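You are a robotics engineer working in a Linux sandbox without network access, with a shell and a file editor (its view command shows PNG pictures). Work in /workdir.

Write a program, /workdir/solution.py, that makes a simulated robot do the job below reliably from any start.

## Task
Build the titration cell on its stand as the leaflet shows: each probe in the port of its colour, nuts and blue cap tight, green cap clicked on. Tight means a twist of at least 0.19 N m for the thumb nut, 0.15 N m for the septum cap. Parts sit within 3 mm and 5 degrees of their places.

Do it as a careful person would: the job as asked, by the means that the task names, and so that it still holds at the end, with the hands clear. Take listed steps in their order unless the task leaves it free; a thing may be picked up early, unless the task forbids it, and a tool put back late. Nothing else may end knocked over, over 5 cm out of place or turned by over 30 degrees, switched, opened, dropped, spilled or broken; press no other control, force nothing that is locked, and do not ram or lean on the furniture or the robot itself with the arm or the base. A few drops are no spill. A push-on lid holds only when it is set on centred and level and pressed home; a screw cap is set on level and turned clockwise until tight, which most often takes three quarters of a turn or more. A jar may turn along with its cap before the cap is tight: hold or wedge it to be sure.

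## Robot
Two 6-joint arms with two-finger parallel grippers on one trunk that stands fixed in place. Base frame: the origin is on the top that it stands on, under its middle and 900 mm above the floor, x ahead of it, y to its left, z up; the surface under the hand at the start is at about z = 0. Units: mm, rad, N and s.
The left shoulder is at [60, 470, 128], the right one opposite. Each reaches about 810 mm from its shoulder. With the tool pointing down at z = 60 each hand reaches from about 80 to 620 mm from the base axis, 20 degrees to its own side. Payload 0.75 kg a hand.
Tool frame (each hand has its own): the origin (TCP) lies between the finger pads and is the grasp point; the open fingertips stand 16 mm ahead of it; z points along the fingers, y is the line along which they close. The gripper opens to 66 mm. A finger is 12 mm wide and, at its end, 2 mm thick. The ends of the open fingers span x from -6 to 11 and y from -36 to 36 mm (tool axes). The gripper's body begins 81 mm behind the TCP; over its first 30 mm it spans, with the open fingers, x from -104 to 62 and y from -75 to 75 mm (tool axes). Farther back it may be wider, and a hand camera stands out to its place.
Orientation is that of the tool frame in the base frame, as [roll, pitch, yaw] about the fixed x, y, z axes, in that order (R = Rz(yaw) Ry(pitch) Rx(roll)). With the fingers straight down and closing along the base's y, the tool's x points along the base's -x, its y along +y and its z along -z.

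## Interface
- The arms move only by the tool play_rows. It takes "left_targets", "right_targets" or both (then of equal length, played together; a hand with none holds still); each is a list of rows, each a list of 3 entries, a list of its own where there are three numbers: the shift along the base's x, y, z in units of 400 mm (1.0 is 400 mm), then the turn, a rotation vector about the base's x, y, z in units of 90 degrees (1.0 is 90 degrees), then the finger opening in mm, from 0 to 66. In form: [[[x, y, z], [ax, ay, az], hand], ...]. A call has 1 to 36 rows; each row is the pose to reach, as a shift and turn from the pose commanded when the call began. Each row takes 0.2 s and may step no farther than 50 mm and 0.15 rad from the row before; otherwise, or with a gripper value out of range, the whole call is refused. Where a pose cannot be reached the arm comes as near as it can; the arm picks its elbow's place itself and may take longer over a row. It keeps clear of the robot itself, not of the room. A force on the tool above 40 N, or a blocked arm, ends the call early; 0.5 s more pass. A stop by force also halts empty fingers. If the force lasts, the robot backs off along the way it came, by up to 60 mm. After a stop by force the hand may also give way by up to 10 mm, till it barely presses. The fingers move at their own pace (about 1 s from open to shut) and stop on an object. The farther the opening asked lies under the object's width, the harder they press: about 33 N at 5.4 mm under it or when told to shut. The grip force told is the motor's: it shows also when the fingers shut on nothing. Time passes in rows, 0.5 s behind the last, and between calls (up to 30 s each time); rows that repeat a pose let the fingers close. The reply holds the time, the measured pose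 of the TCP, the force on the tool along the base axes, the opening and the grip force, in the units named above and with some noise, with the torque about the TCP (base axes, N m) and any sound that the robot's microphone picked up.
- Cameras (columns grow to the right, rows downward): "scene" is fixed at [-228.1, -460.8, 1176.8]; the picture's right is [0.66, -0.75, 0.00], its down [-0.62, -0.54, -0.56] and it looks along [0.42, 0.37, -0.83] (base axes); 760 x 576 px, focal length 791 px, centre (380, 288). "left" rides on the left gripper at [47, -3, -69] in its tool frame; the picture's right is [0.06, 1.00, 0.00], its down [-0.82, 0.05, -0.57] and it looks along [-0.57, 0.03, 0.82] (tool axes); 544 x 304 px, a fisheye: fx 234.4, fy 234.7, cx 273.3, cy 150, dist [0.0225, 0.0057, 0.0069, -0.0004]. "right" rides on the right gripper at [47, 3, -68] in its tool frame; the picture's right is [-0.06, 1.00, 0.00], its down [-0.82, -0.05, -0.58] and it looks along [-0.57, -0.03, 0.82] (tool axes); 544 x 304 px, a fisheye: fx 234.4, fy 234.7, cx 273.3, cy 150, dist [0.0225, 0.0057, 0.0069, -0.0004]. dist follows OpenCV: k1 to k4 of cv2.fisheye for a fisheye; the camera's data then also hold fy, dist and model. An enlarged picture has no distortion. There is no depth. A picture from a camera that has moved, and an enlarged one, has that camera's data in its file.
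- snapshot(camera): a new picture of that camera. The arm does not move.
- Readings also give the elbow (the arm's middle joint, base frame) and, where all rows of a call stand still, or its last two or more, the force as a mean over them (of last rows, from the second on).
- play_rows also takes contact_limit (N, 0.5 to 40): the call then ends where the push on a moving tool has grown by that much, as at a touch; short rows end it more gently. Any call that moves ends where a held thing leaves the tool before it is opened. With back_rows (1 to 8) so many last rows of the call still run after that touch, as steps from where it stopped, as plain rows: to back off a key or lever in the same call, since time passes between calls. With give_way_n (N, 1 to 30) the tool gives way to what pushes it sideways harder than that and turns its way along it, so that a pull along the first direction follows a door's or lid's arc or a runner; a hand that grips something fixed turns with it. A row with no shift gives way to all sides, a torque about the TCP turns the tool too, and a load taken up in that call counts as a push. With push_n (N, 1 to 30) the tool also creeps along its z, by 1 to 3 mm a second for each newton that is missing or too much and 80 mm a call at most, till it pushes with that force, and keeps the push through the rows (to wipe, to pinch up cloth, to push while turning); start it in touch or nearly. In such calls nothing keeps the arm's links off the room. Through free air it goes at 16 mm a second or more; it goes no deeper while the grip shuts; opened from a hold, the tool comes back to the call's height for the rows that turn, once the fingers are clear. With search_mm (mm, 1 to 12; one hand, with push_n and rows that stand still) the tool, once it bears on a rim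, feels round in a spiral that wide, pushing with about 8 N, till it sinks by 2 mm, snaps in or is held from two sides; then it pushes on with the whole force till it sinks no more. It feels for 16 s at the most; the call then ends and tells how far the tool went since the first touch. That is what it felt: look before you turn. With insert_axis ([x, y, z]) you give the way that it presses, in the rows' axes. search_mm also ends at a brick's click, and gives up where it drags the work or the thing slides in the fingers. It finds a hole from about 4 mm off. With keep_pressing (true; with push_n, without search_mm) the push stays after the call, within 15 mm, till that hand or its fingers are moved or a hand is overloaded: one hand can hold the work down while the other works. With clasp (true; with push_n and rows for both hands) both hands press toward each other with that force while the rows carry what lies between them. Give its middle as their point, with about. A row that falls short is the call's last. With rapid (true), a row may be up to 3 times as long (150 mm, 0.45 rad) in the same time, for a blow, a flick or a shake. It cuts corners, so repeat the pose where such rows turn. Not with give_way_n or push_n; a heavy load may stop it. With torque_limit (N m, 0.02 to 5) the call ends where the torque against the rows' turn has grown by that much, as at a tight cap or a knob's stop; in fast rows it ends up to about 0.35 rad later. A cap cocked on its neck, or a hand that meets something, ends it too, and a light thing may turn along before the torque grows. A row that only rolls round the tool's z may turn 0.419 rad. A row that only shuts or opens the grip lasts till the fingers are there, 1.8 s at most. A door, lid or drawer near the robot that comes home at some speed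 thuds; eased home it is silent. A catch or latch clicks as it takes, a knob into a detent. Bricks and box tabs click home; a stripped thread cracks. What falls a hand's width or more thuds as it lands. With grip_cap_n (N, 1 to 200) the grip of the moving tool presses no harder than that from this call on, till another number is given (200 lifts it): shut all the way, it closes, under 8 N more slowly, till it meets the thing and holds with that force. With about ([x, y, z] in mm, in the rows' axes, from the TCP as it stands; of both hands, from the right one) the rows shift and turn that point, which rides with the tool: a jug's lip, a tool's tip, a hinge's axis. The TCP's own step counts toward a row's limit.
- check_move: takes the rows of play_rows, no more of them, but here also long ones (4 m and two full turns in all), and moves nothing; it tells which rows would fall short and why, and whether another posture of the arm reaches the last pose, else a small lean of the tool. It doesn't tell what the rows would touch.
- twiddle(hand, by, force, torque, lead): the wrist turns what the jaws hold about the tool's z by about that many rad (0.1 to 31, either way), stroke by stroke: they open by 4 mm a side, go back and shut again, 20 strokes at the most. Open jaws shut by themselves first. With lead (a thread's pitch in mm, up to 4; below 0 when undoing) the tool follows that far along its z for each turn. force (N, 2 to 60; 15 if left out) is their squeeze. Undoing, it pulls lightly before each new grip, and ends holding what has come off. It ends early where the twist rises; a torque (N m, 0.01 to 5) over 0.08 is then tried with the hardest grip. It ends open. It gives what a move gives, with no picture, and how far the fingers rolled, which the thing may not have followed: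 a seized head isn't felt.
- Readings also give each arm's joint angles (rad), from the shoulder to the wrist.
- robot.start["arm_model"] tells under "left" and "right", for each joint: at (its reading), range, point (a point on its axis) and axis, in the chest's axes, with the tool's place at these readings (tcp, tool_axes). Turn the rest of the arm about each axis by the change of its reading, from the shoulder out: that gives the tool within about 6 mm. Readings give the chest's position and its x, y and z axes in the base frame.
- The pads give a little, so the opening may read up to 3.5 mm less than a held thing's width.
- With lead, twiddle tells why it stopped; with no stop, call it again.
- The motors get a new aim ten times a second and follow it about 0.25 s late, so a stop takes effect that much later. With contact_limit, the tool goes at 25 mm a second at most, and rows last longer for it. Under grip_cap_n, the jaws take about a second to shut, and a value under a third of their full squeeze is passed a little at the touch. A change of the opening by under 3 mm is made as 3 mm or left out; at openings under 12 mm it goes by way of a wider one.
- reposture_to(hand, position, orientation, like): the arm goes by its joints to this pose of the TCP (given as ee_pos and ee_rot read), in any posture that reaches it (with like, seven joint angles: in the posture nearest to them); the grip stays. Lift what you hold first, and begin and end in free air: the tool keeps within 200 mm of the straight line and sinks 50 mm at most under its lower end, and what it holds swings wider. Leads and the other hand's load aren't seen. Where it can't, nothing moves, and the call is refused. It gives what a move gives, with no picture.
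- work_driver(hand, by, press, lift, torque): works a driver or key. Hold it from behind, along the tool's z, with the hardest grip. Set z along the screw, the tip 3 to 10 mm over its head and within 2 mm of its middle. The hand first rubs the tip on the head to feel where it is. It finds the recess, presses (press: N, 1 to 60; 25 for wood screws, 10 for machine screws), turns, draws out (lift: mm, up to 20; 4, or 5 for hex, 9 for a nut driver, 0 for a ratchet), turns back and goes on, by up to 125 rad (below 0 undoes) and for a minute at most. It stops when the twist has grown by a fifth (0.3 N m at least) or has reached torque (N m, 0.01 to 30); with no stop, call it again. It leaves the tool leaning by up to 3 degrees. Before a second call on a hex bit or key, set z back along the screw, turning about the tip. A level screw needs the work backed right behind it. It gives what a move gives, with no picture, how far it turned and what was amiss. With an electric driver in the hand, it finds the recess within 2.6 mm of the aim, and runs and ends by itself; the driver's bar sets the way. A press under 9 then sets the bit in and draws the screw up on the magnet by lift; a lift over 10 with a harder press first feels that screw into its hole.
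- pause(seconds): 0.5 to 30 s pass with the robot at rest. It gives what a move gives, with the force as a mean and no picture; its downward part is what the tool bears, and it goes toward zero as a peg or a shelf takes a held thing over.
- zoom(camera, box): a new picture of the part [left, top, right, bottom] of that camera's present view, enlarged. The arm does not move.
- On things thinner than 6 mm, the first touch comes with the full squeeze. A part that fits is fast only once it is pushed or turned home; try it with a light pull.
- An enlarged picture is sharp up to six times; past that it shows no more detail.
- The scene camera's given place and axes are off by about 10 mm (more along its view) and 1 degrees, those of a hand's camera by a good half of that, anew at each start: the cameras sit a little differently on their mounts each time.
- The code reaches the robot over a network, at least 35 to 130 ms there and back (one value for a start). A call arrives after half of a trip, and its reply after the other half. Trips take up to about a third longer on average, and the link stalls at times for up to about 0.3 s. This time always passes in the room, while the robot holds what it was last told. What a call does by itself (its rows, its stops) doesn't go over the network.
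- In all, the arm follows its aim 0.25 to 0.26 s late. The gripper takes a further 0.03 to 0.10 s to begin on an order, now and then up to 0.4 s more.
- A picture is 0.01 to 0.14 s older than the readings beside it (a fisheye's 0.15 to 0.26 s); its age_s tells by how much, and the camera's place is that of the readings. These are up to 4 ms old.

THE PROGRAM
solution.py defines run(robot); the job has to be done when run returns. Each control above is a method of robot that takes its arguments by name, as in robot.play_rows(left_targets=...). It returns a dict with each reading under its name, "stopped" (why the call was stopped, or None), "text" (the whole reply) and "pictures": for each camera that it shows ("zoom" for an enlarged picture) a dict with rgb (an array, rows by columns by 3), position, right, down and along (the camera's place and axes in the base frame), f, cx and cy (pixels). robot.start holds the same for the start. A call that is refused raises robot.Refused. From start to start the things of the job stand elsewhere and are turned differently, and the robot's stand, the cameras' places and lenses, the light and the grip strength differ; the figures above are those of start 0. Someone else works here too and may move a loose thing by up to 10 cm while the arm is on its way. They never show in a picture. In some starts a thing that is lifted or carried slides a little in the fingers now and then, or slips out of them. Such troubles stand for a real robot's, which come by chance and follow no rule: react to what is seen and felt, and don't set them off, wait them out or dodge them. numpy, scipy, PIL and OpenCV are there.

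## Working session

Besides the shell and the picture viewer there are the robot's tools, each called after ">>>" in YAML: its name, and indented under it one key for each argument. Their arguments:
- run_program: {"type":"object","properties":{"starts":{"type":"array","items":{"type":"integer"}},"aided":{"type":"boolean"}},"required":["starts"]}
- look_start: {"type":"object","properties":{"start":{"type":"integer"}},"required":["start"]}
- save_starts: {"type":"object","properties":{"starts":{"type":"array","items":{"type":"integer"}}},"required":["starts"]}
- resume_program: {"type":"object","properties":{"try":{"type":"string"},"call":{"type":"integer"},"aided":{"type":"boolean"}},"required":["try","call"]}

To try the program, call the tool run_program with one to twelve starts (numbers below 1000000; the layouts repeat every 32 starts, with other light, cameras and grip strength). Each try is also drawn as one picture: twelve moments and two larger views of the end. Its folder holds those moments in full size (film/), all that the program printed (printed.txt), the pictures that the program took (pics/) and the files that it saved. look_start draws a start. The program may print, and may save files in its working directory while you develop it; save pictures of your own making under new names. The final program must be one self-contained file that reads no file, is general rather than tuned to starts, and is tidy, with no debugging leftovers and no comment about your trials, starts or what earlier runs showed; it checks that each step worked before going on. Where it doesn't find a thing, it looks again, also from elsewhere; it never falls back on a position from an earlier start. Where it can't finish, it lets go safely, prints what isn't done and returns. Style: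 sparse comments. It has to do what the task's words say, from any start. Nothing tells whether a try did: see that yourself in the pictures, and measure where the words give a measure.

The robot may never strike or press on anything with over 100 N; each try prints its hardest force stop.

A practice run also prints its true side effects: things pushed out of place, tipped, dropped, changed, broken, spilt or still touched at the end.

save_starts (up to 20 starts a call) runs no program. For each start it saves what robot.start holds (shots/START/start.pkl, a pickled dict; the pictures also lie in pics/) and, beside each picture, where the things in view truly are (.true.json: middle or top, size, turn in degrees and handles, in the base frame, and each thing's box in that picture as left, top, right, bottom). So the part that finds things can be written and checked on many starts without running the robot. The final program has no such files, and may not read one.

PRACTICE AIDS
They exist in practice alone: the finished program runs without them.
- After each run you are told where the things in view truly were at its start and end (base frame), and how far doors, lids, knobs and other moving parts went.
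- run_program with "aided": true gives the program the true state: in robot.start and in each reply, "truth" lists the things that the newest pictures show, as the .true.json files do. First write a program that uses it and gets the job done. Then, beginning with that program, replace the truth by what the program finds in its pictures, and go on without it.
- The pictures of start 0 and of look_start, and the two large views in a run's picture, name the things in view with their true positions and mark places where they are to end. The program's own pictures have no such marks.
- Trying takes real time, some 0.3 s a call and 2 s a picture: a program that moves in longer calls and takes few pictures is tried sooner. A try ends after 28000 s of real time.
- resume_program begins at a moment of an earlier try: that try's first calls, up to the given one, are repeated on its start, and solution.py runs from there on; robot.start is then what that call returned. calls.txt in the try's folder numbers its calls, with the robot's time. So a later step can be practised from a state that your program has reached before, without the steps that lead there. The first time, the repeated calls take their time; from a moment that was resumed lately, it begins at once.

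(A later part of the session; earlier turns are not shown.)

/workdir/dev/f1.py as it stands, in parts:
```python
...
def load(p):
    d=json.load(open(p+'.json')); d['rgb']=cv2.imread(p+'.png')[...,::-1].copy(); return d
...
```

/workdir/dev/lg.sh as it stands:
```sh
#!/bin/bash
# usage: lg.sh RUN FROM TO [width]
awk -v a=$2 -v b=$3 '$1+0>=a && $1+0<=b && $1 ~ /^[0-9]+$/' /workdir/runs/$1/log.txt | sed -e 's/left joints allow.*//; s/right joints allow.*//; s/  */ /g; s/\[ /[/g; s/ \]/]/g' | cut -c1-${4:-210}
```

```bash
cd /workdir; for s in 10 12 16 8; do echo == $s; grep -E 'STEP|DRAG|trouble|SKIP|FIND|entered|seated|ended|turned|heard|PICK' runs/016_start$s/log.txt | sed -e 's/left joints allow.*//; s/right joints allow.*//; s/  */ /g; s/\[ /[/g; s/ \]/]/g' | cut -c1-110 | grep -v STEP | awk '{printf "%s; ", $0} END{print ""}'; done
```

```text
== 10
 38 DRAG [57.16 -33. 0.] [-15. -30. 0.] [] [304.87 -51.1 0.64] -90.47;  52 PICK centring ring right tilt 11 [471.89 -89.76 7.74] cpu 17;  69 entered -0.36;  70 seated -0.87;  75 ended [(True, False), (True, False)] [0.1 1.37 106.65 1.15 -0.18 -1.44];  75 FIND glass; 100 PICK glass right tilt 11 [205.97 120.19 40.67] cpu 21; 117 entered 9.10; 121 seated -1.07; 126 ended [(True, False), (False, True)] [0.6 0.37 76.98 0.45 -0.28 -1.4]; 126 PICK cross right tilt 0 [154.24 -127.67 5.49] cpu 22; 146 seated -0.30; 151 ended [(True, False), (True, False)] [0.14 1.15 87.82 6.28 -1.11 -2.02]; 151 PICK seal ring left tilt 11 [175.19 322.22 5.9] cpu 24; 169 entered -1.92; 170 seated -1.81; 175 ended [(True, False), (True, False)] [-0.16 -0.1 117.5 -0.38 -0.75 -1.61]; 175 PICK head left tilt 23 [418.28 332.38 15.86] cpu 25; 182 FIND head; 183 trouble the head was not where it had been; 183 trouble the head was not where it had been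; 183 PICK head left tilt 32 [364.77 348.98 16.03] cpu 26; 200 entered 26.95; 203 entered 22.85; 205 seated 5.81; 205 trouble the head does not go home; 218 seated 0.48; 220 trouble the head does not go home; 220 PICK head left tilt 23 [364.72 349.23 16.63] cpu 28; 231 trouble the head has slipped out of the fingers; 231 FIND head; 232 PICK head left tilt 40 [359.19 344.17 16.03] cpu 29; 251 entered 27.65; 253 entered 25.70; 261 entered 27.45; 262 entered 27.42; 263 entered -0.95; 264 seated -0.96; 269 ended [(True, False), (True, False)] [-0.13 0.02 0.28 -1.01 -0.31 -1.47]; 269 PICK nut right tilt 0 [235.06 -300.03 11.71] cpu 31; 289 entered 2.46; 290 seated 2.21; 292 PICK nut right tilt 0 [354.3 -75.35 155.23] cpu 32; 327 turned 5.40 False; 330 PICK nut right tilt 0 [490.02 -291.88 8.36] cpu 33; 348 entered 1.25; 350 seated -0.57; 381 turned 5.40 False; 384 PICK nut right tilt 0 [542.65 -355.85 8.33] cpu 34; 399 entered 1.77; 402 seated -0.56; 448 turned 6.36 True; 451 PICK nut right tilt 0 [354.69 -77.33 148.07] cpu 36; 493 turned 0.43 True; 496 PICK nut right tilt 0 [254.68 -22.42 147.89] cpu 37; 525 turned 0.44 True; 528 PICK nut right tilt 0 [256.76 -136.62 146.98] cpu 38; 545 turned 0.06 True; 548 PICK septum left tilt 23 [412.26 141.25 6.6] cpu 38; 567 entered 3.02; 569 entered 0.39; 570 seated 0.45; 575 ended [(True, False), (True, False)] [-0.03 0.34 58.6 -0.22 -0.27 -0.85]; 575 PICK blue cap right tilt 11 [136.2 -213.83 10.17] cpu 40; 596 entered 5.66; 598 seated 4.87; 598 trouble the blue cap does not go home; 610 seated -0.41; 612 trouble the blue cap does not go home; 612 PICK blue cap right tilt 0 [135.92 -214.76 9.68] cpu 41; 629 entered 5.34; 631 seated 4.05; 631 trouble the blue cap does not go home; 642 seated 1.16; 644 trouble the blue cap does not go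 home; 644 PICK blue cap right tilt 0 [136.45 -215.74 10.98] cpu 43; 660 entered 5.91; 662 seated 4.33; 662 trouble the blue cap does not go home; 674 seated 0.80; 676 trouble the blue cap does not go home; 676 PICK blue cap right tilt 23 [136.17 -215.77 11.81] cpu 44; 692 entered 6.99; 694 seated 3.00; 696 PICK blue cap right tilt 0 [288.67 -78.48 162.33] cpu 44; 719 turned 2.04 True; 722 PICK electrode right tilt 0 [412.54 -387.37 65.96] cpu 46; 741 entered 58.79; 744 seated 0.36; 749 ended [(False, True), (True, False)] [0.26 0.17 103.79 0.12 -0.02 0.12]; 749 PICK dosing tip right tilt 0 [408.49 -337.1 62.95] cpu 47; 767 entered 58.85; 769 seated 0.26; 774 ended [(False, True), (True, False)] [0.19 -0. 74.72 0.15 -0.14 0.03]; 774 PICK drying tube right tilt 0 [404.55 -287.07 100.77] cpu 49; 793 entered 7.52; 796 seated 0.26; 801 ended [(True, False), (True, False)] [0.05 -0.16 59.72 -0.39 0.08 -0.03]; 801 PICK drain tube right tilt 0 [400.56 -236.84 63.] cpu 50; 818 entered 59.51; 821 seated 0.68; 826 ended [(False, True), (True, False)] [0.24 0.02 29.09 0.15 -0.14 0.02]; 826 PICK green cap right tilt 11 [354.75 -396.08 13.52] cpu 51; 841 entered 6.11; 842 . play r 9 t1360 p [305.3 -51.7 219.2] F [2.1 -0.1 16.9] Mz -0.05 q-0.10 w 23.90 33.10 heard: snap; 843 entered -0.37; 844 seated -0.83; 849 ended [(True, False), (True, False)] [0. -0.23 73.65 0.03 -0.22 0.28]; 
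== 12
 40 PICK centring ring left tilt 11 [361.13 293.69 7.77] cpu 15;  60 entered 2.23;  61 seated 1.42;  66 ended [(True, False), (False, False)] [0.57 0.32 63.92 -0.13 -0.59 -0.29];  66 PICK glass left tilt 23 [83.9 127.86 40.65] cpu 17;  86 entered 10.21;  89 seated -0.79;  94 ended [(False, True), (False, False)] [0. 0. 102.32 0. 0. 0.];  94 PICK cross left tilt 0 [445.79 185.47 5.67] cpu 18; 116 seated 0.67; 121 ended [(True, False), (False, False)] [0.06 0.12 89.4 -1.5 -0.48 -0.62]; 121 PICK seal ring left tilt 0 [233.07 478.03 6.01] cpu 20; 138 entered 4.09; 139 entered 3.72; 148 entered 2.70; 149 seated 2.79; 154 ended [(True, False), (False, False)] [1.29 -1.75 -26.02 0.35 0.19 1.43]; 154 PICK head left tilt 0 [561.95 396.89 15.9] cpu 22; 173 entered 28.16; 174 entered 28.25; 183 entered 28.24; 185 entered 25.19; 186 entered -0.08; 187 seated -0.18; 192 ended [(True, False), (False, False)] [-0.12 0.15 0.1 0.11 0.27 -0.46]; 192 PICK nut right tilt 23 [260.36 -91.54 12.39] cpu 24; 213 entered 2.68; 216 seated -0.41; 218 PICK nut left tilt 0 [340.35 56.82 154.48] cpu 25; 257 turned 5.40 False; 260 PICK nut right tilt 23 [377.76 -143.46 12.36] cpu 26; 283 entered 1.27; 285 seated -0.88; 287 PICK nut left tilt 0 [233.74 95.12 154.37] cpu 27; 326 turned 5.40 False; 329 PICK nut right tilt 0 [201.85 -277.89 8.36] cpu 27; 352 entered 0.37; 354 seated -1.03; 402 turned 6.67 True; 405 PICK nut left tilt 0 [340.25 55.03 148.44] cpu 29; 450 turned 1.36 True; 453 PICK nut left tilt 0 [232.59 95.53 147.42] cpu 31; 496 turned 0.67 True; 499 PICK nut left tilt 0 [254.07 -16.63 147.2] cpu 31; 517 turned 0.06 True; 520 PICK septum right tilt 11 [190.54 -191.43 6.87] cpu 32; 541 entered 1.02; 543 seated -0.35; 548 ended [(True, False), (True, False)] [0.33 0.29 89.41 0.1 0.12 -0.73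]; 548 PICK blue cap right tilt 11 [380.51 -407.11 10.64] cpu 34; 565 entered 10.17; 568 entered 5.47; 569 seated 6.58; 569 trouble the blue cap does not go home; 580 seated 0.14; 582 trouble the blue cap does not go home; 582 PICK blue cap right tilt 23 [380.69 -405.27 10.67] cpu 35; 602 entered 6.27; 605 seated 1.48; 607 PICK blue cap left tilt 0 [275.91 45.2 162.04] cpu 35; 636 turned 2.03 True; 639 PICK dosing tip right tilt 32 [423.61 -214.32 62.93] cpu 39; 659 entered 61.38; 661 seated 0.45; 666 ended [(True, False), (True, False)] [0.09 -0.12 12.27 -0.42 0.17 -0.04]; 666 PICK electrode right tilt 23 [424.06 -264.16 66.67] cpu 41; 684 entered 58.48; 687 seated 0.96; 692 ended [(True, False), (True, False)] [0.24 0.09 68.93 0.02 0.06 0.02]; 692 PICK drying tube right tilt 23 [422.94 -164.27 100.98] cpu 43; 710 entered 4.91; 712 seated 1.10; 717 ended [(True, False), (True, False)] [0.04 0.23 15.12 -0.27 0.19 -0.15]; 717 PICK drain tube right tilt 23 [422.61 -113.91 62.52] cpu 44; 732 entered 59.09; 735 seated 0.11; 740 ended [(True, False), (True, False)] [0.02 -0.09 13.85 -0.03 0.14 -0.04]; 740 PICK green cap left tilt 23 [478.45 11.43 9.11] cpu 46; 761 entered 3.21; 762 . play l 9 t1377 p [292.6 71.8 221.4] F [0.8 -4.3 22.5] Mz -0.04 q-0.11 w 24.20 23.70 heard: snap; 765 trouble the green cap has slipped out of the fingers; 765 FIND green cap; 804 trouble the green cap cannot be found; 804 FIND green cap; 843 trouble the green cap cannot be found; 843 FIND green cap; 881 trouble the green cap cannot be found; 881 FIND green cap; 919 trouble the green cap cannot be found; 919 FIND green cap; 958 trouble the green cap cannot be found; 958 SKIPPED green cap the green cap cannot be found; 
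== 16
 40 PICK centring ring left tilt 11 [435.82 244.35 7.89] cpu 19;  58 entered 0.16;  59 seated -0.53;  64 ended [(True, False), (True, False)] [0.29 -0.09 -57.18 -0.18 0.88 -2.];  64 PICK glass left tilt 11 [64.56 238.19 40.65] cpu 21;  83 entered 8.69;  86 seated 0.25;  91 ended [(True, False), (False, False)] [-0.52 -0.23 26.33 -0.3 0.56 -1.35];  91 trouble no arm can bring the cross to its place;  91 trouble no arm can bring the cross to its place;  91 trouble no arm can bring the cross to its place;  91 trouble no arm can bring the cross to its place;  91 trouble no arm can bring the cross to its place;  91 trouble no arm can bring the cross to its place;  91 SKIPPED cross no arm can bring the cross to its place;  91 PICK seal ring left tilt 0 [229.19 458.94 5.79] cpu 51; 109 entered -0.10; 110 seated -0.40; 115 ended [(True, False), (True, False)] [0.15 -0.01 -118.37 -1.26 0.41 -2.06]; 115 PICK head left tilt 0 [444.9 546.53 16.1] cpu 52; 131 entered 20.49; 134 seated 3.38; 139 ended [(True, False), (True, False)] [0.05 0. 0. -0.33 -0.29 -2.07]; 139 PICK nut left tilt 0 [231.44 4.58 9.48] cpu 54; 154 entered 1.60; 155 seated 1.41; 186 turned 5.40 False; 189 PICK nut left tilt 11 [487.57 85.65 8.3] cpu 55; 205 entered 2.03; 207 seated -0.57; 209 PICK nut left tilt 0 [201.68 116.59 153.76] cpu 56; 244 turned 5.40 False; 247 PICK nut left tilt 32 [504.01 -49.24 8.35] cpu 57; 264 entered 4.82; 266 entered 3.32; 267 seated 3.22; 269 PICK nut left tilt 0 [313.75 138.25 154.44] cpu 58; 317 turned 6.44 True; 320 PICK nut left tilt 0 [201.72 116.82 146.28] cpu 59; 354 turned 0.30 True; 357 PICK nut left tilt 0 [239.96 224.69 146.65] cpu 60; 395 turned 0.43 True; 398 PICK nut left tilt 0 [313.94 137.72 146.33] cpu 61; 416 turned 0.04 True; 419 PICK septum left tilt 0 [484.74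 136.93 6.77] cpu 62; 437 entered -1.19; 438 seated -1.71; 443 ended [(True, False), (False, False)] [-0.14 -0.24 -30.19 -0.33 0.3 -0.49]; 443 PICK blue cap left tilt 11 [208.15 -107.92 11.46] cpu 63; 459 entered 4.96; 461 seated 4.07; 461 trouble the blue cap does not go home; 473 seated -0.37; 475 trouble the blue cap does not go home; 475 PICK blue cap left tilt 23 [208.59 -108.2 12.2] cpu 65; 492 entered 5.53; 494 seated 4.43; 494 trouble the blue cap does not go home; 507 seated -0.71; 509 trouble the blue cap does not go home; 509 PICK blue cap left tilt 11 [207.32 -106.95 11.49] cpu 66; 525 entered 5.97; 527 seated 4.58; 527 trouble the blue cap does not go home; 541 seated 0.15; 543 trouble the blue cap does not go home; 543 PICK blue cap left tilt 32 [207.32 -105.12 12.74] cpu 68; 560 entered 6.01; 563 seated 2.33; 565 PICK blue cap left tilt 0 [252.14 160.29 161.06] cpu 69; 587 turned 2.03 True; 590 PICK electrode right tilt 51 [373.91 -162.7 65.9] cpu 73; 600 trouble the arm fell short; 600 trouble the arm fell short; 600 PICK electrode right tilt 57 [373.88 -162.61 65.87] cpu 74; 612 trouble there is no room to set the electrode down; 619 entered 60.15; 622 seated 0.60; 624 trouble there is no room to set the electrode down; 624 PICK electrode right tilt 51 [373.83 -162.63 65.79] cpu 75; 625 trouble the arm fell short; 625 trouble the arm fell short; 625 PICK electrode right tilt 57 [373.83 -162.63 65.79] cpu 75; 645 entered 62.51; 648 entered 40.79; 650 seated 28.74; 650 trouble the electrode does not go home; 660 entered 60.28; 661 trouble stopped in row 7 (right hand): the force on the tool changed by as much as was asked; the commande; 661 SKIPPED electrode stopped in row 7 (right hand): the force on the tool changed by as much as was asked; th; 
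== 8
 39 DRAG [57.16 -33. 0.] [60. 0. 0.] ['cross'] [183.58 131.36 0.43] 87.42;  39 PICK cross left tilt 0 [358.76 180.75 5.63] cpu 15;  59 seated -2.89;  75 DRAG [57.16 -33. 0.] [30. 0. 0.] [] [211.47 137.85 0.92] 72.19;  88 PICK centring ring left tilt 11 [469.98 237.67 7.87] cpu 21; 105 entered 0.08; 106 seated -0.54; 111 ended [(True, False), (True, False)] [0.02 -0.03 -57.18 0.06 0.54 -1.63]; 111 PICK glass left tilt 0 [277.78 349.95 40.64] cpu 22; 128 entered 9.73; 130 seated 2.36; 135 ended [(True, False), (True, False)] [-0.61 -0.41 -101.58 -0.2 0.52 -1.33]; 135 PICK cross left tilt 0 [414.69 128.66 4.83] cpu 24; 156 seated 0.50; 161 ended [(False, True), (False, True)] [0. 0. -89.74 0. 0. 0.]; 161 PICK seal ring left tilt 0 [221.83 502.26 5.99] cpu 25; 178 entered -0.09; 180 seated -1.98; 185 ended [(True, False), (True, False)] [0.05 -0.08 -178.27 1.25 1.53 -1.59]; 185 PICK head left tilt 0 [447.89 431.58 15.74] cpu 27; 202 entered 21.90; 204 seated 12.13; 204 trouble the head does not go home; 217 seated -0.04; 219 trouble the head does not go home; 219 PICK head left tilt 0 [447.75 432.18 16.08] cpu 29; 237 entered 20.10; 238 trouble stopped in row 6 (left hand): the force on the tool changed by as much as was asked; the commanded; 250 seated -0.12; 252 trouble stopped in row 6 (left hand): the force on the tool changed by as much as was asked; the commanded; 252 PICK head left tilt 11 [447.5 431.51 15.96] cpu 30; 270 entered 21.14; 272 seated 1.75; 277 ended [(True, False), (True, False)] [0.08 -0.13 0.07 -0.1 0.35 -1.58]; 277 PICK nut left tilt 0 [287.39 -11.37 12.07] cpu 32; 293 entered 1.72; 294 seated 1.33; 325 turned 5.40 False; 328 PICK nut left tilt 11 [186.93 -73.67 7.99] cpu 33; 346 entered 1.42; 347 seated 1.05; 349 PICK nut left tilt 0 [227.63 73.06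 155.26] cpu 34; 384 turned 5.40 False; 387 PICK nut right tilt 45 [254.55 -266.11 8.11] cpu 35; 394 trouble the arm fell short; 394 trouble the arm fell short; 394 PICK nut right tilt 45 [254.12 -266.08 8.11] cpu 35; 398 trouble the arm fell short; 398 trouble the arm fell short; 398 PICK nut right tilt 45 [253.95 -266.11 8.12] cpu 36; 402 trouble the arm fell short; 402 trouble the arm fell short; 402 PICK nut right tilt 45 [253.87 -266.12 8.14] cpu 36; 406 trouble the arm fell short; 406 trouble the arm fell short; 406 PICK nut right tilt 45 [253.82 -266.12 8.16] cpu 36; 410 trouble the arm fell short; 410 trouble the arm fell short; 410 PICK nut right tilt 45 [253.76 -266.12 8.16] cpu 36; 414 trouble the arm fell short; 414 trouble the arm fell short; 414 SKIPPED nut the arm fell short; 414 PICK septum left tilt 0 [284.19 254.71 6.4] cpu 37; 432 entered 0.57; 433 seated 0.42; 438 ended [(True, False), (True, False)] [-0.03 -0.19 -164.31 -0.16 -0. -0.51]; 438 PICK blue cap left tilt 11 [502.47 57.78 10.66] cpu 38; 453 entered 5.51; 454 seated 5.40; 454 trouble the blue cap does not go home; 465 seated -0.21; 467 trouble the blue cap does not go home; 467 PICK blue cap left tilt 23 [503.59 56.7 10.75] cpu 39; 484 entered 5.48; 485 seated 4.87; 485 trouble the blue cap does not go home; 498 seated 0.41; 500 trouble the blue cap does not go home; 500 PICK blue cap left tilt 11 [503.08 57.15 11.14] cpu 40; 517 entered 5.81; 518 seated 5.50; 518 trouble the blue cap does not go home; 529 seated -0.26; 531 trouble the blue cap does not go home; 531 PICK blue cap left tilt 32 [503.02 57.03 11.09] cpu 42; 547 entered 5.76; 549 seated 4.71; 549 trouble the blue cap does not go home; 563 seated -0.27; 565 trouble the blue cap does not go home; 565 PICK blue cap left tilt 23 [502.46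 57.52 10.9] cpu 44; 581 entered 5.65; 583 seated 3.99; 585 PICK blue cap left tilt 0 [218.9 138.67 162.34] cpu 45; 608 turned 2.03 True; 611 PICK electrode right tilt 45 [422.85 -172.55 66.96] cpu 50; 632 entered 58.12; 635 seated 0.77; 640 ended [(True, False), (False, False)] [0.36 -0.1 -98.61 -0.19 0.15 -0.75]; 640 PICK drain tube left tilt 23 [422.49 -22.2 62.98] cpu 53; 661 entered 59.34; 664 seated -0.17; 669 ended [(True, False), (True, False)] [0.11 0.14 160.47 -0.06 -0.29 -0.05]; 669 PICK dosing tip right tilt 32 [422.41 -122.32 63.14] cpu 54; 690 entered 59.61; 693 seated 0.09; 698 ended [(True, False), (True, False)] [0.14 -0.34 -117.09 -0.31 -0.15 0.54]; 698 PICK drying tube left tilt 32 [422.46 -72.02 101.] cpu 55; 718 entered 6.23; 721 seated -0.29; 726 ended [(True, False), (True, False)] [0.03 -0.11 -163.05 0.04 0.26 0.07]; 726 PICK green cap right tilt 32 [542.77 -73.71 9.7] cpu 57; 746 entered 1.75; 747 . play r 9 t1293 p [189.7 118.6 215.5] F [-2.2 6.2 29.8] Mz -0.04 q-0.48 w 24.20 33.10 heard: snap; 751 trouble the arm fell short; 753 . play r 22 t1306 p [240.2 96.1 203.4] F [-2.6 3. -3.3] Mz -0.11 q-0.74 w 24.40 32.30 stopped in row 9 (ri; 753 trouble stopped in row 9 (right hand): the arm was blocked (hand on something outside); the commanded pose; 753 SKIPPED green cap stopped in row 9 (right hand): the arm was blocked (hand on something outside); the comm; 
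```

```bash
cd /workdir; dev/lg.sh 016_start16 634 651 230; echo; dev/lg.sh 016_start8 196 204 200; echo; dev/lg.sh 016_start10 196 205 200
```

```text
634 . play r 1 t1092 p [370. -163. 115.3] F [0.3 0. 2.5] Mz 0.02 q0.05 w 14.50 33.30 
635 . play r 10 t1095 p [369.7 -164.1 196.3] F [-0.2 1.3 -4.6] Mz 0.03 q-0.07 w 14.50 32.90 
636 # s f791 rack100/1 head86/0 elec100/0!(11) blue98/2 gree92/4 nut71/0 nut77/1 stan82/0 cros68/0
636 electrode true [375. -163. 148.] tilt0 z[89.0, 207.0] est-true [-2.7 -0.3 -2.5] inhand [-0.3 -0.1 0.1 -0.4 -0.5 -0.4] | stand e [-2.1 -0.4 0.1]
636 PLACE electrode [269.73 185.33 71.97]
637 . play r 30 t1102 p [267.6 183.1 272.1] F [-2.7 -11.5 -3.9] Mz 0.03 q0.10 w 14.50 33.10 
638 # r f485 elec99/0
638 electrode true [273. 186. 223.] tilt1 z[164.0, 283.0] est-true [-2.9 0.1 4.4] inhand [-0.3 -0. 0.1 -0. -0.4 -0.6] | stand e [-2.1 -0.4 0.1]
639 . play r 5 t1103 p [267.6 182.6 250.7] F [3.1 13.1 2.2] Mz 0.00 q0.12 w 14.50 32.30 
640 # s f2477 rack100/2!(11) head92/0 blue97/0 gree100/24 nut81/1 nut61/2 stan76/1 cros98/1
640 electrode true [273. 185. 202.] tilt0 z[143.0, 261.0] est-true [-2.4 -0.5 2.8] inhand [-0.3 -0. 0.1 -0. -0.4 -0.6] | stand e [-2. -0.4 0.1]
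641 # r f472 elec99/0
641 electrode true [273. 185. 202.] tilt0 z[143.0, 261.0] est-true [-3. -0.8 3.8] inhand [-0.2 0. 0.1 0. -0.4 -0.6] | stand e [-2. -0.4 0.1]
642 . play r 3 t1105 p [266.9 182.9 244.9] F [1.8 4.9 -0.9] Mz 0.02 q0.11 w 14.50 33.00 
643 . play r 3 t1106 p [266.7 182.9 247.4] F [-2. -5.9 -3.3] Mz -0.01 q0.11 w 14.50 33.30 
644 . play r 3 t1108 p [266.6 183.1 245.1] F [0.9 3.9 1.] Mz 0.00 q0.11 w 14.50 33.20 
645 . play r 5 t1109 p [266.3 183.3 239.3] F [1.8 6.6 2.2] Mz -0.04 q0.12 w 14.50 33.10 
645 entered 62.51
646 . play r 6 t1111 p [265.5 177.4 219.1] F [1.9 7.9 8.4] Mz -0.07 q0.13 w 14.50 33.20 
647 . play r 6 t1113 p [264.8 174.5 218.] F [2.7 8.6 11.] Mz -0.02 q0.12 w 14.50 32.90 
648 . play r 6 t1115 p [264.7 172.4 217.5] F [4.4 13. 11.2] Mz -0.03 q0.12 w 14.50 32.70 
648 entered 40.79
649 . play r 10 t1118 p [265.4 176. 206.2] F [2.5 7.2 15.1] Mz -0.02 q0.14 w 14.50 33.30 
650 . play r 6 t1120 p [264.9 173.5 205.6] F [4.4 13.1 10.2] Mz -0.07 q0.12 w 14.50 32.80 
650 seated 28.74
650 trouble the electrode does not go home
650 PLACE electrode [373.39 -162.69 6.75]
651 . play r 8 t1122 p [265.2 173.3 272.4] F [-4.2 -11.9 -3.9] Mz -0.01 q0.10 w 14.50 32.90 

196 # l f219 rack92/0 head87/3 dryi36/0!(55) nut100/2 stan100/0!(6)
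196 head true [207. 144. 197.] tilt1 z[180.0, 214.0] est-true [2.9 -1.9 0.] inhand [0.1 0. -0.1 0.3 -0.1 0.4] | stand e [2.7 -1.3 1.2]
197 . play l 4 t338 p [224.3 141.3 195.6] F [3.2 -5.8 0.1] Mz 0.04 q1.55 w 20.90 32.90 
198 # s f2278 rack100/0 head90/1 seal100/1 nut99/0 stan78/0
198 head true [208. 144. 180.] tilt0 z[164.0, 196.0] est-true [2.3 -1.6 -0.3] inhand [0.1 0. -0. 0.2 -0.2 0.4] | stand e [2.7 -1.2 1.2]
199 # l f219 rack94/0 head87/0 dryi10/0!(34) nut100/3 stan100/4!(8)
199 head true [208. 144. 180.] tilt0 z[164.0, 196.0] est-true [3.3 -1.8 -0.5] inhand [0.1 0. -0.1 0.3 -0.2 0.4] | stand e [2.7 -1.2 1.2]
200 . play l 3 t340 p [223.8 141.9 190.3] F [2.5 -5.6 -0.2] Mz -0.01 q1.55 w 20.90 33.10 
201 . play l 3 t341 p [223.4 141.4 189.5] F [1.1 -1.4 -0.5] Mz -0.02 q1.54 w 20.90 33.20 
202 . play l 5 t343 p [222.5 141.9 180.5] F [0.6 -1.1 0.6] Mz 0.03 q1.55 w 20.90 33.30 
202 entered 21.90
203 . play l 6 t345 p [222.4 142.1 170.7] F [-1.1 2.9 19.5] Mz -0.01 q1.55 w 20.90 33.50 
204 . play l 4 t346 p [222.4 142.1 170.7] F [1.6 -0.9 3.2] Mz -0.05 q1.55 w 20.90 32.20 
204 seated 12.13
204 trouble the head does not go home
204 PLACE head [438.44 423.63 -0.22]

196 . play l 4 t348 p [292. -72.8 188.8] F [4.7 -11.1 0.1] Mz -0.02 q-0.12 w 21.10 33.20 
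197 # s f1927 rack96/1 head55/1 elec89/0 dosi100/1 seal100/0 dryi81/0 blue100/1 gree100/0 nut80/0 nut100/0 stan51/0
197 head true [304. -76. 175.] tilt0 z[159.0, 192.0] est-true [-3.2 -1.9 1.3] inhand [-0.3 0.6 -0. 0.4 0.1 0.6] | stand e [-2. -2.9 1.]
198 # l f219 head95/0 elec84/1 dosi100/4 dryi75/26 blue98/0 stan76/5!(5)
198 head true [304. -76. 175.] tilt0 z[159.0, 192.0] est-true [-2.2 -2.6 1.2] inhand [-0.2 0.6 -0.1 0.4 0.1 0.7] | stand e [-2. -2.9 1.]
199 . play l 3 t350 p [291.6 -71.9 186.1] F [5. -10.3 -0.4] Mz -0.02 q-0.12 w 21.10 32.80 
200 . play l 5 t351 p [291.3 -71.8 182.1] F [-1. 1.9 8.6] Mz 0.03 q-0.12 w 21.10 32.80 
200 entered 26.95
201 . play l 4 t353 p [290.4 -70.2 179.4] F [3. -8.5 1.3] Mz 0.01 q-0.12 w 21.10 32.40 
202 . play l 4 t354 p [290.3 -70. 178.6] F [4.1 -9.2 -1.2] Mz -0.01 q-0.12 w 21.10 33.10 
203 . play l 4 t356 p [290.3 -70. 178.1] F [5.8 -13.8 2.6] Mz 0.01 q-0.12 w 21.10 33.00 
203 entered 22.85
204 . play l 7 t358 p [290.3 -70. 161.5] F [1.7 -2.4 1.1] Mz -0.02 q-0.13 w 21.10 33.00 
205 . play l 4 t359 p [290.3 -70. 161.] F [4.9 -11.6 2.] Mz -0.01 q-0.13 w 21.10 33.40 
205 seated 5.81
205 trouble the head does not go home
205 PLACE head [377.08 349.28 0.04]
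```

```bash
cd /workdir; for s in 10 12 16 8; do echo "== $s"; grep -E '^ *[0-9]+ +# ' runs/016_start$s/log.txt | awk '$1<101' | grep -o -E '^ *[0-9]+ +# [a-z] f[0-9]+|glas[^ ]*' | tr '\n' ' ' | sed -E 's/ +/ /g' | grep -o -E '[0-9]+ # [a-z] f[0-9]+ glas[^ ]*' | sed 's/ # //; s/glas//' | tr '\n' ';'; echo; grep -E 'found' runs/016_start$s/log.txt | awk '{printf "%s %s; ", $1,$3}'; echo; done
```

```text
== 10
38s f639 37/9!(100);41s f1586 21/0!(72);
5 stand; 5 rack; 5 centring; 5 blue; 5 septum; 5 nut; 5 nut; 5 nut; 5 cross; 7 green; 11 head; 11 seal; 33 glass; 100 glass; 183 head; 232 head; 
== 12
37r f260 69/4;40s f716 65/0;48s f716 57/0;54s f3125 87/1;66s f3496 90/0;68l f322 56/0;70l f288 56/0;93l f327 45/3!(76);94s f3079 36/4!(34);
7 stand; 7 rack; 7 head; 7 centring; 7 blue; 7 green; 7 septum; 7 nut; 7 nut; 7 nut; 10 cross; 13 seal; 35 glass; 804 the; 843 the; 881 the; 919 the; 958 the; 958 green; 
== 16
11s f1582 28/1!(100);23l f260 44/1!(93);35r f260 37/0!(100);48s f791 45/0!(100);49s f1317 49/0;55s f3452 69/0;64s f4512 41/0!(19);66l f322 68/11;68l f287 60/1;90l f368 54/5;91s f3426 29/1!(24);99s f791 38/0!(12);
7 head; 7 seal; 7 centring; 7 blue; 7 green; 7 septum; 7 nut; 7 nut; 9 glass; 9 cross; 17 stand; 19 rack; 19 nut; 27 cross; 40 glass; 
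== 8
16l f260 75/3;22l f260 18/0!(36);34r f260 66/1;39s f791 55/0;47s f791 58/0;96s f791 59/0;98l f315 35/0!(29);
6 stand; 6 rack; 6 head; 6 centring; 6 blue; 6 green; 6 septum; 6 nut; 6 nut; 6 nut; 6 cross; 12 seal; 12 glass; 
```

```bash
cd /workdir/dev; time python p3.py
```

```text
2 cross [ 480. -227.    6.]
      ('slant', 'neg', 'flat') (8, 'r', -24, 102, 0)
      ('slant', 'neg', 'lean') (8, 'r', -6, 180, 15)
      ('slant', 'pos', 'flat') (8, 'r', 30, 282, 0)
      ('slant', 'pos', 'lean') (8, 'r', 18, 0, -15)
      ('up', 'neg', 'flat') (8, 'r', -24, 168, 0)
      ('up', 'neg', 'lean') (8, 'r', -6, 180, 15)
      ('up', 'pos', 'flat') (8, 'r', 30, 282, 0)
      ('up', 'pos', 'lean') (8, 'r', 18, 0, -15)
4 cross [703.  65.   6.]
14 cross [505.  -5.   6.]
      ('slant', 'neg', 'flat') (-7, 'r', -18, 270, 0)
      ('slant', 'neg', 'lean') (8, 'l', -18, 192, 15)
      ('slant', 'pos', 'flat') (-6, 'r', 24, 102, 0)
      ('slant', 'pos', 'lean') (8, 'l', 18, -12, -15)
      ('up', 'neg', 'flat') (-7, 'r', -24, 270, 0)
      ('up', 'neg', 'lean') (8, 'l', -18, 192, 15)
      ('up', 'pos', 'flat') (-5, 'l', 24, -12, 0)
      ('up', 'pos', 'lean') (8, 'l', 18, -12, -15)
18 cross [ 19. -86.   6.]
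      ('slant', 'neg', 'flat') (6, 'r', -42, 258, 0)
      ('slant', 'neg', 'lean') (6, 'r', -42, 258, 15)
      ('slant', 'pos', 'flat') (6, 'r', 48, 78, 0)
      ('slant', 'pos', 'lean') (6, 'r', 42, 90, -15)
      ('up', 'neg', 'flat') (6, 'r', -42, 258, 0)
      ('up', 'neg', 'lean') (6, 'r', -42, 258, 15)
      ('up', 'pos', 'flat') (6, 'r', 48, 78, 0)
      ('up', 'pos', 'lean') (6, 'r', 42, 90, -15)
3 septum [539.  89.  11.]
      ('slant', 'neg', 'flat') (-5, 'l', -12, 290, 0)
      ('slant', 'neg', 'lean') (-2, 'l', -24, 170, -15)
      ('slant', 'pos', 'flat') (-5, 'l', 12, 130, 0)
      ('slant', 'pos', 'lean') (-1, 'l', 24, 350, 15)
      ('up', 'neg', 'flat') (-5, 'l', -12, 290, 0)
      ('up', 'neg', 'lean') (-3, 'l', -18, 170, -15)
      ('up', 'pos', 'flat') (-7, 'l', 12, 100, 0)
      ('up', 'pos', 'lean') (-3, 'l', 54, 30, -15)
5 nut [ 601. -118.    8.]
      ('slant', 'neg', 'flat') (-7, 'r', -48, 140, 0)
      ('slant', 'neg', 'lean') (-4, 'r', -42, 130, -15)
      ('slant', 'pos', 'flat') (-6, 'r', 54, 320, 0)
      ('slant', 'pos', 'lean') (-3, 'r', 54, 310, 15)
      ('up', 'neg', 'flat') (-7, 'r', -48, 140, 0)
      ('up', 'neg', 'lean') (-4, 'r', -42, 130, -15)
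      ('up', 'pos', 'flat') (-6, 'r', 54, 320, 0)
      ('up', 'pos', 'lean') (-3, 'r', 54, 310, 15)
5 nut [463. -63.   8.]
      ('slant', 'neg', 'flat') (-4, 'r', -48, 190, 0)
      ('slant', 'neg', 'lean') (3, 'r', -42, 180, -15)
      ('slant', 'pos', 'flat') (-3, 'r', 48, 10, 0)
      ('slant', 'pos', 'lean') (4, 'r', 48, 30, -15)
      ('up', 'neg', 'flat') (1, 'r', -42, 200, 0)
      ('up', 'neg', 'lean') (2, 'r', -42, 180, -15)
      ('up', 'pos', 'flat') (3, 'r', 48, 20, 0)
      ('up', 'pos', 'lean') (4, 'r', 48, 30, -15)
5 nut [ 377. -198.   12.]
      ('slant', 'neg', 'flat') (10, 'r', -24, 260, 0)
      ('slant', 'neg', 'lean') (9, 'r', -12, 280, -15)
      ('slant', 'pos', 'flat') (10, 'r', 18, 90, 0)
      ('slant', 'pos', 'lean') (10, 'r', 6, 110, 15)
      ('up', 'neg', 'flat') (10, 'r', -24, 270, 0)
      ('up', 'neg', 'lean') (9, 'r', -12, 280, -15)
      ('up', 'pos', 'flat') (10, 'r', 18, 90, 0)
      ('up', 'pos', 'lean') (10, 'r', 6, 110, 15)
7 nut [ 227. -409.    8.]
      ('slant', 'neg', 'flat') (7, 'r', -6, 40, 0)
      ('slant', 'neg', 'lean') (9, 'r', -6, 60, 15)
      ('slant', 'pos', 'flat') (7, 'r', 0, 80, 0)
      ('slant', 'pos', 'lean') (9, 'r', 0, 110, -15)
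      ('up', 'neg', 'flat') (7, 'r', -6, 40, 0)
      ('up', 'neg', 'lean') (9, 'r', -6, 60, 15)
      ('up', 'pos', 'flat') (7, 'r', 0, 80, 0)
      ('up', 'pos', 'lean') (9, 'r', 0, 110, -15)
7 nut [  87. -328.    8.]
      ('slant', 'neg', 'flat') (9, 'r', -18, 350, 0)
      ('slant', 'neg', 'lean') (9, 'r', -6, 40, 15)
      ('slant', 'pos', 'flat') (9, 'r', 24, 130, 0)
      ('slant', 'pos', 'lean') (9, 'r', 0, 50, 15)
      ('up', 'neg', 'flat') (9, 'r', -18, 350, 0)
      ('up', 'neg', 'lean') (9, 'r', -6, 40, 15)
      ('up', 'pos', 'flat') (9, 'r', 24, 130, 0)
      ('up', 'pos', 'lean') (9, 'r', 0, 50, 15)
7 nut [  55. -185.    8.]
      ('slant', 'neg', 'flat') (9, 'r', -24, 30, 0)
      ('slant', 'neg', 'lean') (8, 'r', -18, 350, -15)
      ('slant', 'pos', 'flat') (9, 'r', 24, 210, 0)
      ('slant', 'pos', 'lean') (8, 'r', 18, 270, -15)
      ('up', 'neg', 'flat') (9, 'r', -24, 30, 0)
      ('up', 'neg', 'lean') (8, 'r', -18, 350, -15)
      ('up', 'pos', 'flat') (9, 'r', 24, 210, 0)
      ('up', 'pos', 'lean') (8, 'r', 18, 270, -15)
19 cross [ 506. -256.    6.]
      ('slant', 'neg', 'flat') (-4, 'r', -6, 78, 0)
      ('slant', 'neg', 'lean') (-3, 'r', -6, 180, 15)
      ('slant', 'pos', 'flat') (-3, 'r', 12, 258, 0)
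      ('slant', 'pos', 'lean') (0, 'r', 0, -12, 15)
      ('up', 'neg', 'flat') (-4, 'r', -6, 78, 0)
      ('up', 'neg', 'lean') (-3, 'r', -6, 180, 15)
      ('up', 'pos', 'flat') (-3, 'r', 12, 258, 0)
      ('up', 'pos', 'lean') (0, 'r', 0, -12, 15)
19 green cap [  55. -293.   10.]
      ('slant', 'neg', 'flat') (9, 'r', -18, 60, 0)
      ('slant', 'neg', 'lean') (8, 'r', -6, 140, 15)
      ('slant', 'pos', 'flat') (9, 'r', 18, 240, 0)
      ('slant', 'pos', 'lean') (8, 'r', 0, 150, 15)
      ('up', 'neg', 'flat') (9, 'r', -18, 60, 0)
      ('up', 'neg', 'lean') (8, 'r', -6, 140, 15)
      ('up', 'pos', 'flat') (9, 'r', 18, 240, 0)
      ('up', 'pos', 'lean') (8, 'r', 0, 150, 15)
real	0m29.717s
user	0m29.672s
sys	0m0.103s
```

```bash
cd /workdir; cat dev/torq.py; python dev/torq.py 016_start12 385 402 | cut -c1-200 | tail -30;  python dev/torq.py 016_start12 420 450 | cut -c1-200 | tail -40; python dev/torq.py 016_start12 620 636 | cut -c1-200; python - <<'E'
import pickle
C=pickle.load(open('/workdir/runs/016_start12/calls.pkl','rb'))
r=C[761][2]; print({k:v for k,v in r.items() if k not in('truth','text')})
print(C[761][2]['text'][-400:])
import collections
print(collections.Counter(str(c[2].get('heard')) for s in (8,10,12,16) for c in pickle.load(open(f'/workdir/runs/016_start{s}/calls.pkl','rb'))))
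E
```

```text
import pickle,sys,re
import numpy as np
run=sys.argv[1]; a,b=int(sys.argv[2]),int(sys.argv[3]); name=sys.argv[4] if len(sys.argv)>4 else 'thumb nut'
C=pickle.load(open('/workdir/runs/%s/calls.pkl'%run,'rb')); off=int(sys.argv[5]) if len(sys.argv)>5 else 0
out=[]
for n in range(a,b+1):
    nm,k,r=C[n-1-off]
    if nm=='play_rows':
        s='left' if 'left_targets' in k else 'right'
        if r[s+'_grasp_force']>5: out.append('%d:%.2f/%.2f%s'%(n,r[s+'_joint angles'][6],r[s+'_moment'][2],'S' if r['stopped'] else ''))
    elif r.get('truth') and k.get('camera')=='scene':
        out.append('\n  %d TRUE %s stand %s\n'%(n,[(u['centre'][:2],u['yaw'],u['foot_top_z'][0]) for u in sorted(r['truth'],key=lambda u:u['centre'][0]) if u['name']==name],[(u['centre'][:2],u['yaw']) for u in r['truth'] if 'stirrer' in u['name']]))
print(' '.join(out))
385:2.60/0.02 388:-2.70/0.01 389:-0.00/0.08 390:1.85/-0.03S 391:1.85/0.14 392:1.89/0.18 393:1.93/0.21 394:1.97/0.23 395:2.01/0.26 396:2.05/0.28 397:2.09/0.28 398:2.13/0.27 399:2.16/0.28 400:2.20/0.31 
420:-1.58/0.06 421:-1.61/0.07 422:-2.60/0.06 425:2.70/0.02 426:0.26/-0.07S 427:0.25/0.19 428:0.21/0.21 429:0.18/0.18 430:0.13/0.21 431:0.09/0.22 432:0.06/0.22 433:0.02/0.22 434:-0.02/0.20 435:-0.06/0.
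620:2.70/0.02 621:0.02/0.04 622:-2.61/0.03 625:2.70/0.00 626:0.01/0.01 627:-2.60/0.07 630:2.50/-0.03 631:0.41/-0.06S 632:0.39/0.11 633:0.36/0.14 634:0.34/0.36 635:0.34/-0.05
{'stopped': None, 't': 1377.3, 'left_ee_pos': [292.6, 71.8, 221.4], 'left_ee_rot': [3.128, 0.405, 2.003], 'left_ft_force': [0.8, -4.3, 22.5], 'left_moment': [-0.13, 0.07, -0.04], 'left_width': 24.2, 'left_grasp_force': 23.7, 'left_joint angles': [1.03, 0.08, 0.0, 1.548, 0.031, 1.11, -0.113], 'left_elbow': [103.0, 399.0, 422.2], 'right_ee_pos': [177.3, -681.6, 316.9], 'right_ee_rot': [-3.112, 0.012, 2.082], 'right_ft_force': [1.3, -1.1, 0.4], 'right_moment': [0.01, 0.0, 0.0], 'right_width': 22.0, 'right_grasp_force': 0.1, 'right_joint angles': [-1.042, -0.353, 0.0, 1.63, -0.031, 1.852, 0.009], 'right_elbow': [35.8, -429.1, 430.0], "left joints allow a turn about the tool's z of": [2.793, -3.142], 'chest position': [-0.0, -0.0, 128.1], 'chest axes': [[1.0, 0.0, 0.0002], [0.0, 1.0, 0.0001], [-0.0002, -0.0001, 1.0]], 'heard': 'snap'}

right_ft_force: [1.3, -1.1, 0.4]
right_moment: [0.01, 0.0, 0.0]
right_width: 22.0
right_grasp_force: 0.1
right_joint angles: [-1.042, -0.353, 0.0, 1.63, -0.031, 1.852, 0.009]
right_elbow: [35.8, -429.1, 430.0]
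left joints allow a turn about the tool's z of: [2.793, -3.142]
chest position: [-0.0, -0.0, 128.1]
chest axes: [[1.0, 0.0, 0.0002], [0.0, 1.0, 0.0001], [-0.0002, -0.0001, 1.0]]
heard: snap
Counter({'None': 3219, 'snap': 3, 'pop, thud': 1})
```

```bash
cd /workdir; ls runs/016_start10 | head -40; cat runs/016_start10/printed.txt | tail -5; grep -n "pop" runs/016_start*/log.txt | cut -c1-300; dev/lg.sh 016_start10 228 232 300
```

```text
calls.pkl
calls.txt
ck_052.pkl
ck_075.pkl
ck_126.pkl
ck_151.pkl
ck_175.pkl
ck_269.pkl
ck_330.pkl
ck_384.pkl
ck_548.pkl
ck_575.pkl
ck_722.pkl
ck_749.pkl
ck_774.pkl
ck_801.pkl
ck_826.pkl
film
film.png
log.txt
ov
pics
printed.txt
solution.py
calls 851 cpu 53 real 2176
runs/016_start8/log.txt:1130:753    . play r 22 t1306 p [240.2  96.1 203.4] F [-2.6  3.  -3.3] Mz -0.11 q-0.74 w 24.40 32.30 stopped in row 9 (right hand): the arm was blocked (hand on something outside); the commanded pose is now the measured one heard: pop, thud | stops so far: 1 | stopped in row 
228 . play l 3 t393 p [378.3 350.3 38.1] F [0.5 0. -3.8] Mz -0.06 q2.54 w 43.00 0.10 
229 . play l 3 t394 p [377.2 351.3 36.9] F [3.5 -2.9 0.1] Mz 0.01 q2.54 w 43.00 0.10 
230 . play l 1 t395 p [377.2 351.6 36.9] F [3.3 -1.2 0.5] Mz -0.01 q2.54 w 21.10 33.20 
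231 . play l 8 t397 p [377. 351.4 106.9] F [0.4 -1.1 -0.3] Mz 0.02 q2.48 w 0.00 26.10 stopped in row 7 (left hand): the held thing left the tool; the commanded pose is now the measured one stopped in row 7 (left hand): the held thing left the tool; the commanded pose is now the measured one
231 trouble the head has slipped out of the fingers
231 FIND head
232 # s f1831 sept99/0
232 found head [359.19 344.17 16.03] true [357. 346. 16.] tilt0 z[0.0, 32.0] est-true [2.2 -1.8 0.]
232 PICK head left tilt 40 [359.19 344.17 16.03] cpu 29
```

```bash
cd /workdir; grep -h "out of reach" runs/016_start*/log.txt | sed -E 's/ +/ /g' | cut -c1-420 | head -8; python - <<'E'
import pickle
C=pickle.load(open('/workdir/runs/016_start8/calls.pkl','rb'))
for n in (392,393): print(C[n][2].get('right_joint angles'),C[n][2]['text'][:330] if C[n][0]=='play_rows' else '')
E
```

```text
600 . play r 8 t1049 p [ 372.8 -162. 122.1] F [0.3 2. 2.4] Mz -0.06 q0.24 w 28.10 0.10 right hand out of reach, approached as far as the arm can: row 4 (row 4: the arm can't take that pose from this posture; short by 5.0 mm and 0.0 rad)
625 . play r 11 t1082 p [ 369.9 -162.1 179.2] F [-0.1 2.4 -4.3] Mz 0.00 q-0.34 w 24.50 0.00 right hand out of reach, approached as far as the arm can: row 5 (row 5: the arm can't take that pose from this posture; short by 12.0 mm and 0.0 rad)
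394 . play r 8 t689 p [ 252.3 -272.4 66.4] F [-0.2 2.2 3. ] Mz 0.01 q0.43 w 43.90 0.10 right hand out of reach, approached as far as the arm can: row 2 (row 2: the arm can't take that pose from this posture; short by 3.0 mm and 0.0 rad)
398 . play r 8 t694 p [ 251.5 -270.6 68.8] F [-0.8 1.4 3.5] Mz -0.06 q0.48 w 43.90 0.00 right hand out of reach, approached as far as the arm can: row 2 (row 2: the arm can't take that pose from this posture; short by 5.0 mm and 0.0 rad)
402 . play r 8 t700 p [ 251.4 -272. 73.5] F [0.4 0.7 1.3] Mz 0.03 q0.92 w 43.90 0.10 right hand out of reach, approached as far as the arm can: row 2 (row 2: the arm can't take that pose from this posture; short by 7.0 mm and 0.0 rad)
406 . play r 8 t705 p [ 251.1 -269.6 73.6] F [0.9 1.5 0.8] Mz 0.05 q0.69 w 43.90 0.10 right hand out of reach, approached as far as the arm can: row 2 (row 2: the arm can't take that pose from this posture; short by 8.0 mm and 0.0 rad)
410 . play r 8 t710 p [ 250.1 -269.1 73.3] F [-0.1 1.5 2.8] Mz -0.04 q0.61 w 43.90 0.10 right hand out of reach, approached as far as the arm can: row 2 (row 2: the arm can't take that pose from this posture; short by 8.0 mm and 0.0 rad)
414 . play r 8 t715 p [ 251.2 -269.6 74. ] F [-1.9 1.7 2.2] Mz -0.05 q0.72 w 43.90 0.00 right hand out of reach, approached as far as the arm can: row 2 (row 2: the arm can't take that pose from this posture; short by 7.0 mm and 0.0 rad)
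None 
[0.805, -0.433, 0.0, 2.798, -0.33, 0.021, 0.428] t: 688.6
left_ee_pos: [174.8, 675.5, 313.4]
left_ee_rot: [3.112, -0.005, -2.051]
left_ft_force: [1.1, 0.9, 0.1]
left_moment: [0.09, 0.0, 0.02]
left_width: 35.6
left_grasp_force: 0.0
left_joint angles: [-1.037, -0.365, 0.0, 1.653, -0.03, 1.861, 0.045]
left_elbow: [34.1, 426.0, 430.1]
right_ee_pos: [252.3, -272.4, 66.4]
right_ee_r
```

```bash
cd /workdir; python - <<'E'
import pickle
D=pickle.load(open('shots/0/start.pkl','rb'))
m=D['arm_model']['left']
print(type(m), m.keys() if hasattr(m,'keys') else '')
for j in (m['joints'] if 'joints' in m else m): print(j)
E
cp -r src tmp/src_016
```

```text
<class 'dict'> dict_keys(['at', 'range', 'point', 'axis', 'slides', 'tcp', 'tool_axes'])
at
range
point
axis
slides
tcp
tool_axes
```

```bash
cd /workdir; python - <<'E'
import pickle
D=pickle.load(open('shots/0/start.pkl','rb'))
for h in ('left','right'): print(D['arm_model'][h]['range'])
E
```

```text
[[-3.05433, 3.05433], [-1.81514, 1.22173], [0.0, 0.0], [0.03491, 3.10669], [-3.05433, 3.05433], [-1.8326, 2.19911], [-3.05433, 3.05433]]
[[-3.05433, 3.05433], [-1.81514, 1.22173], [0.0, 0.0], [0.03491, 3.10669], [-3.05433, 3.05433], [-1.8326, 2.19911], [-3.05433, 3.05433]]
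```

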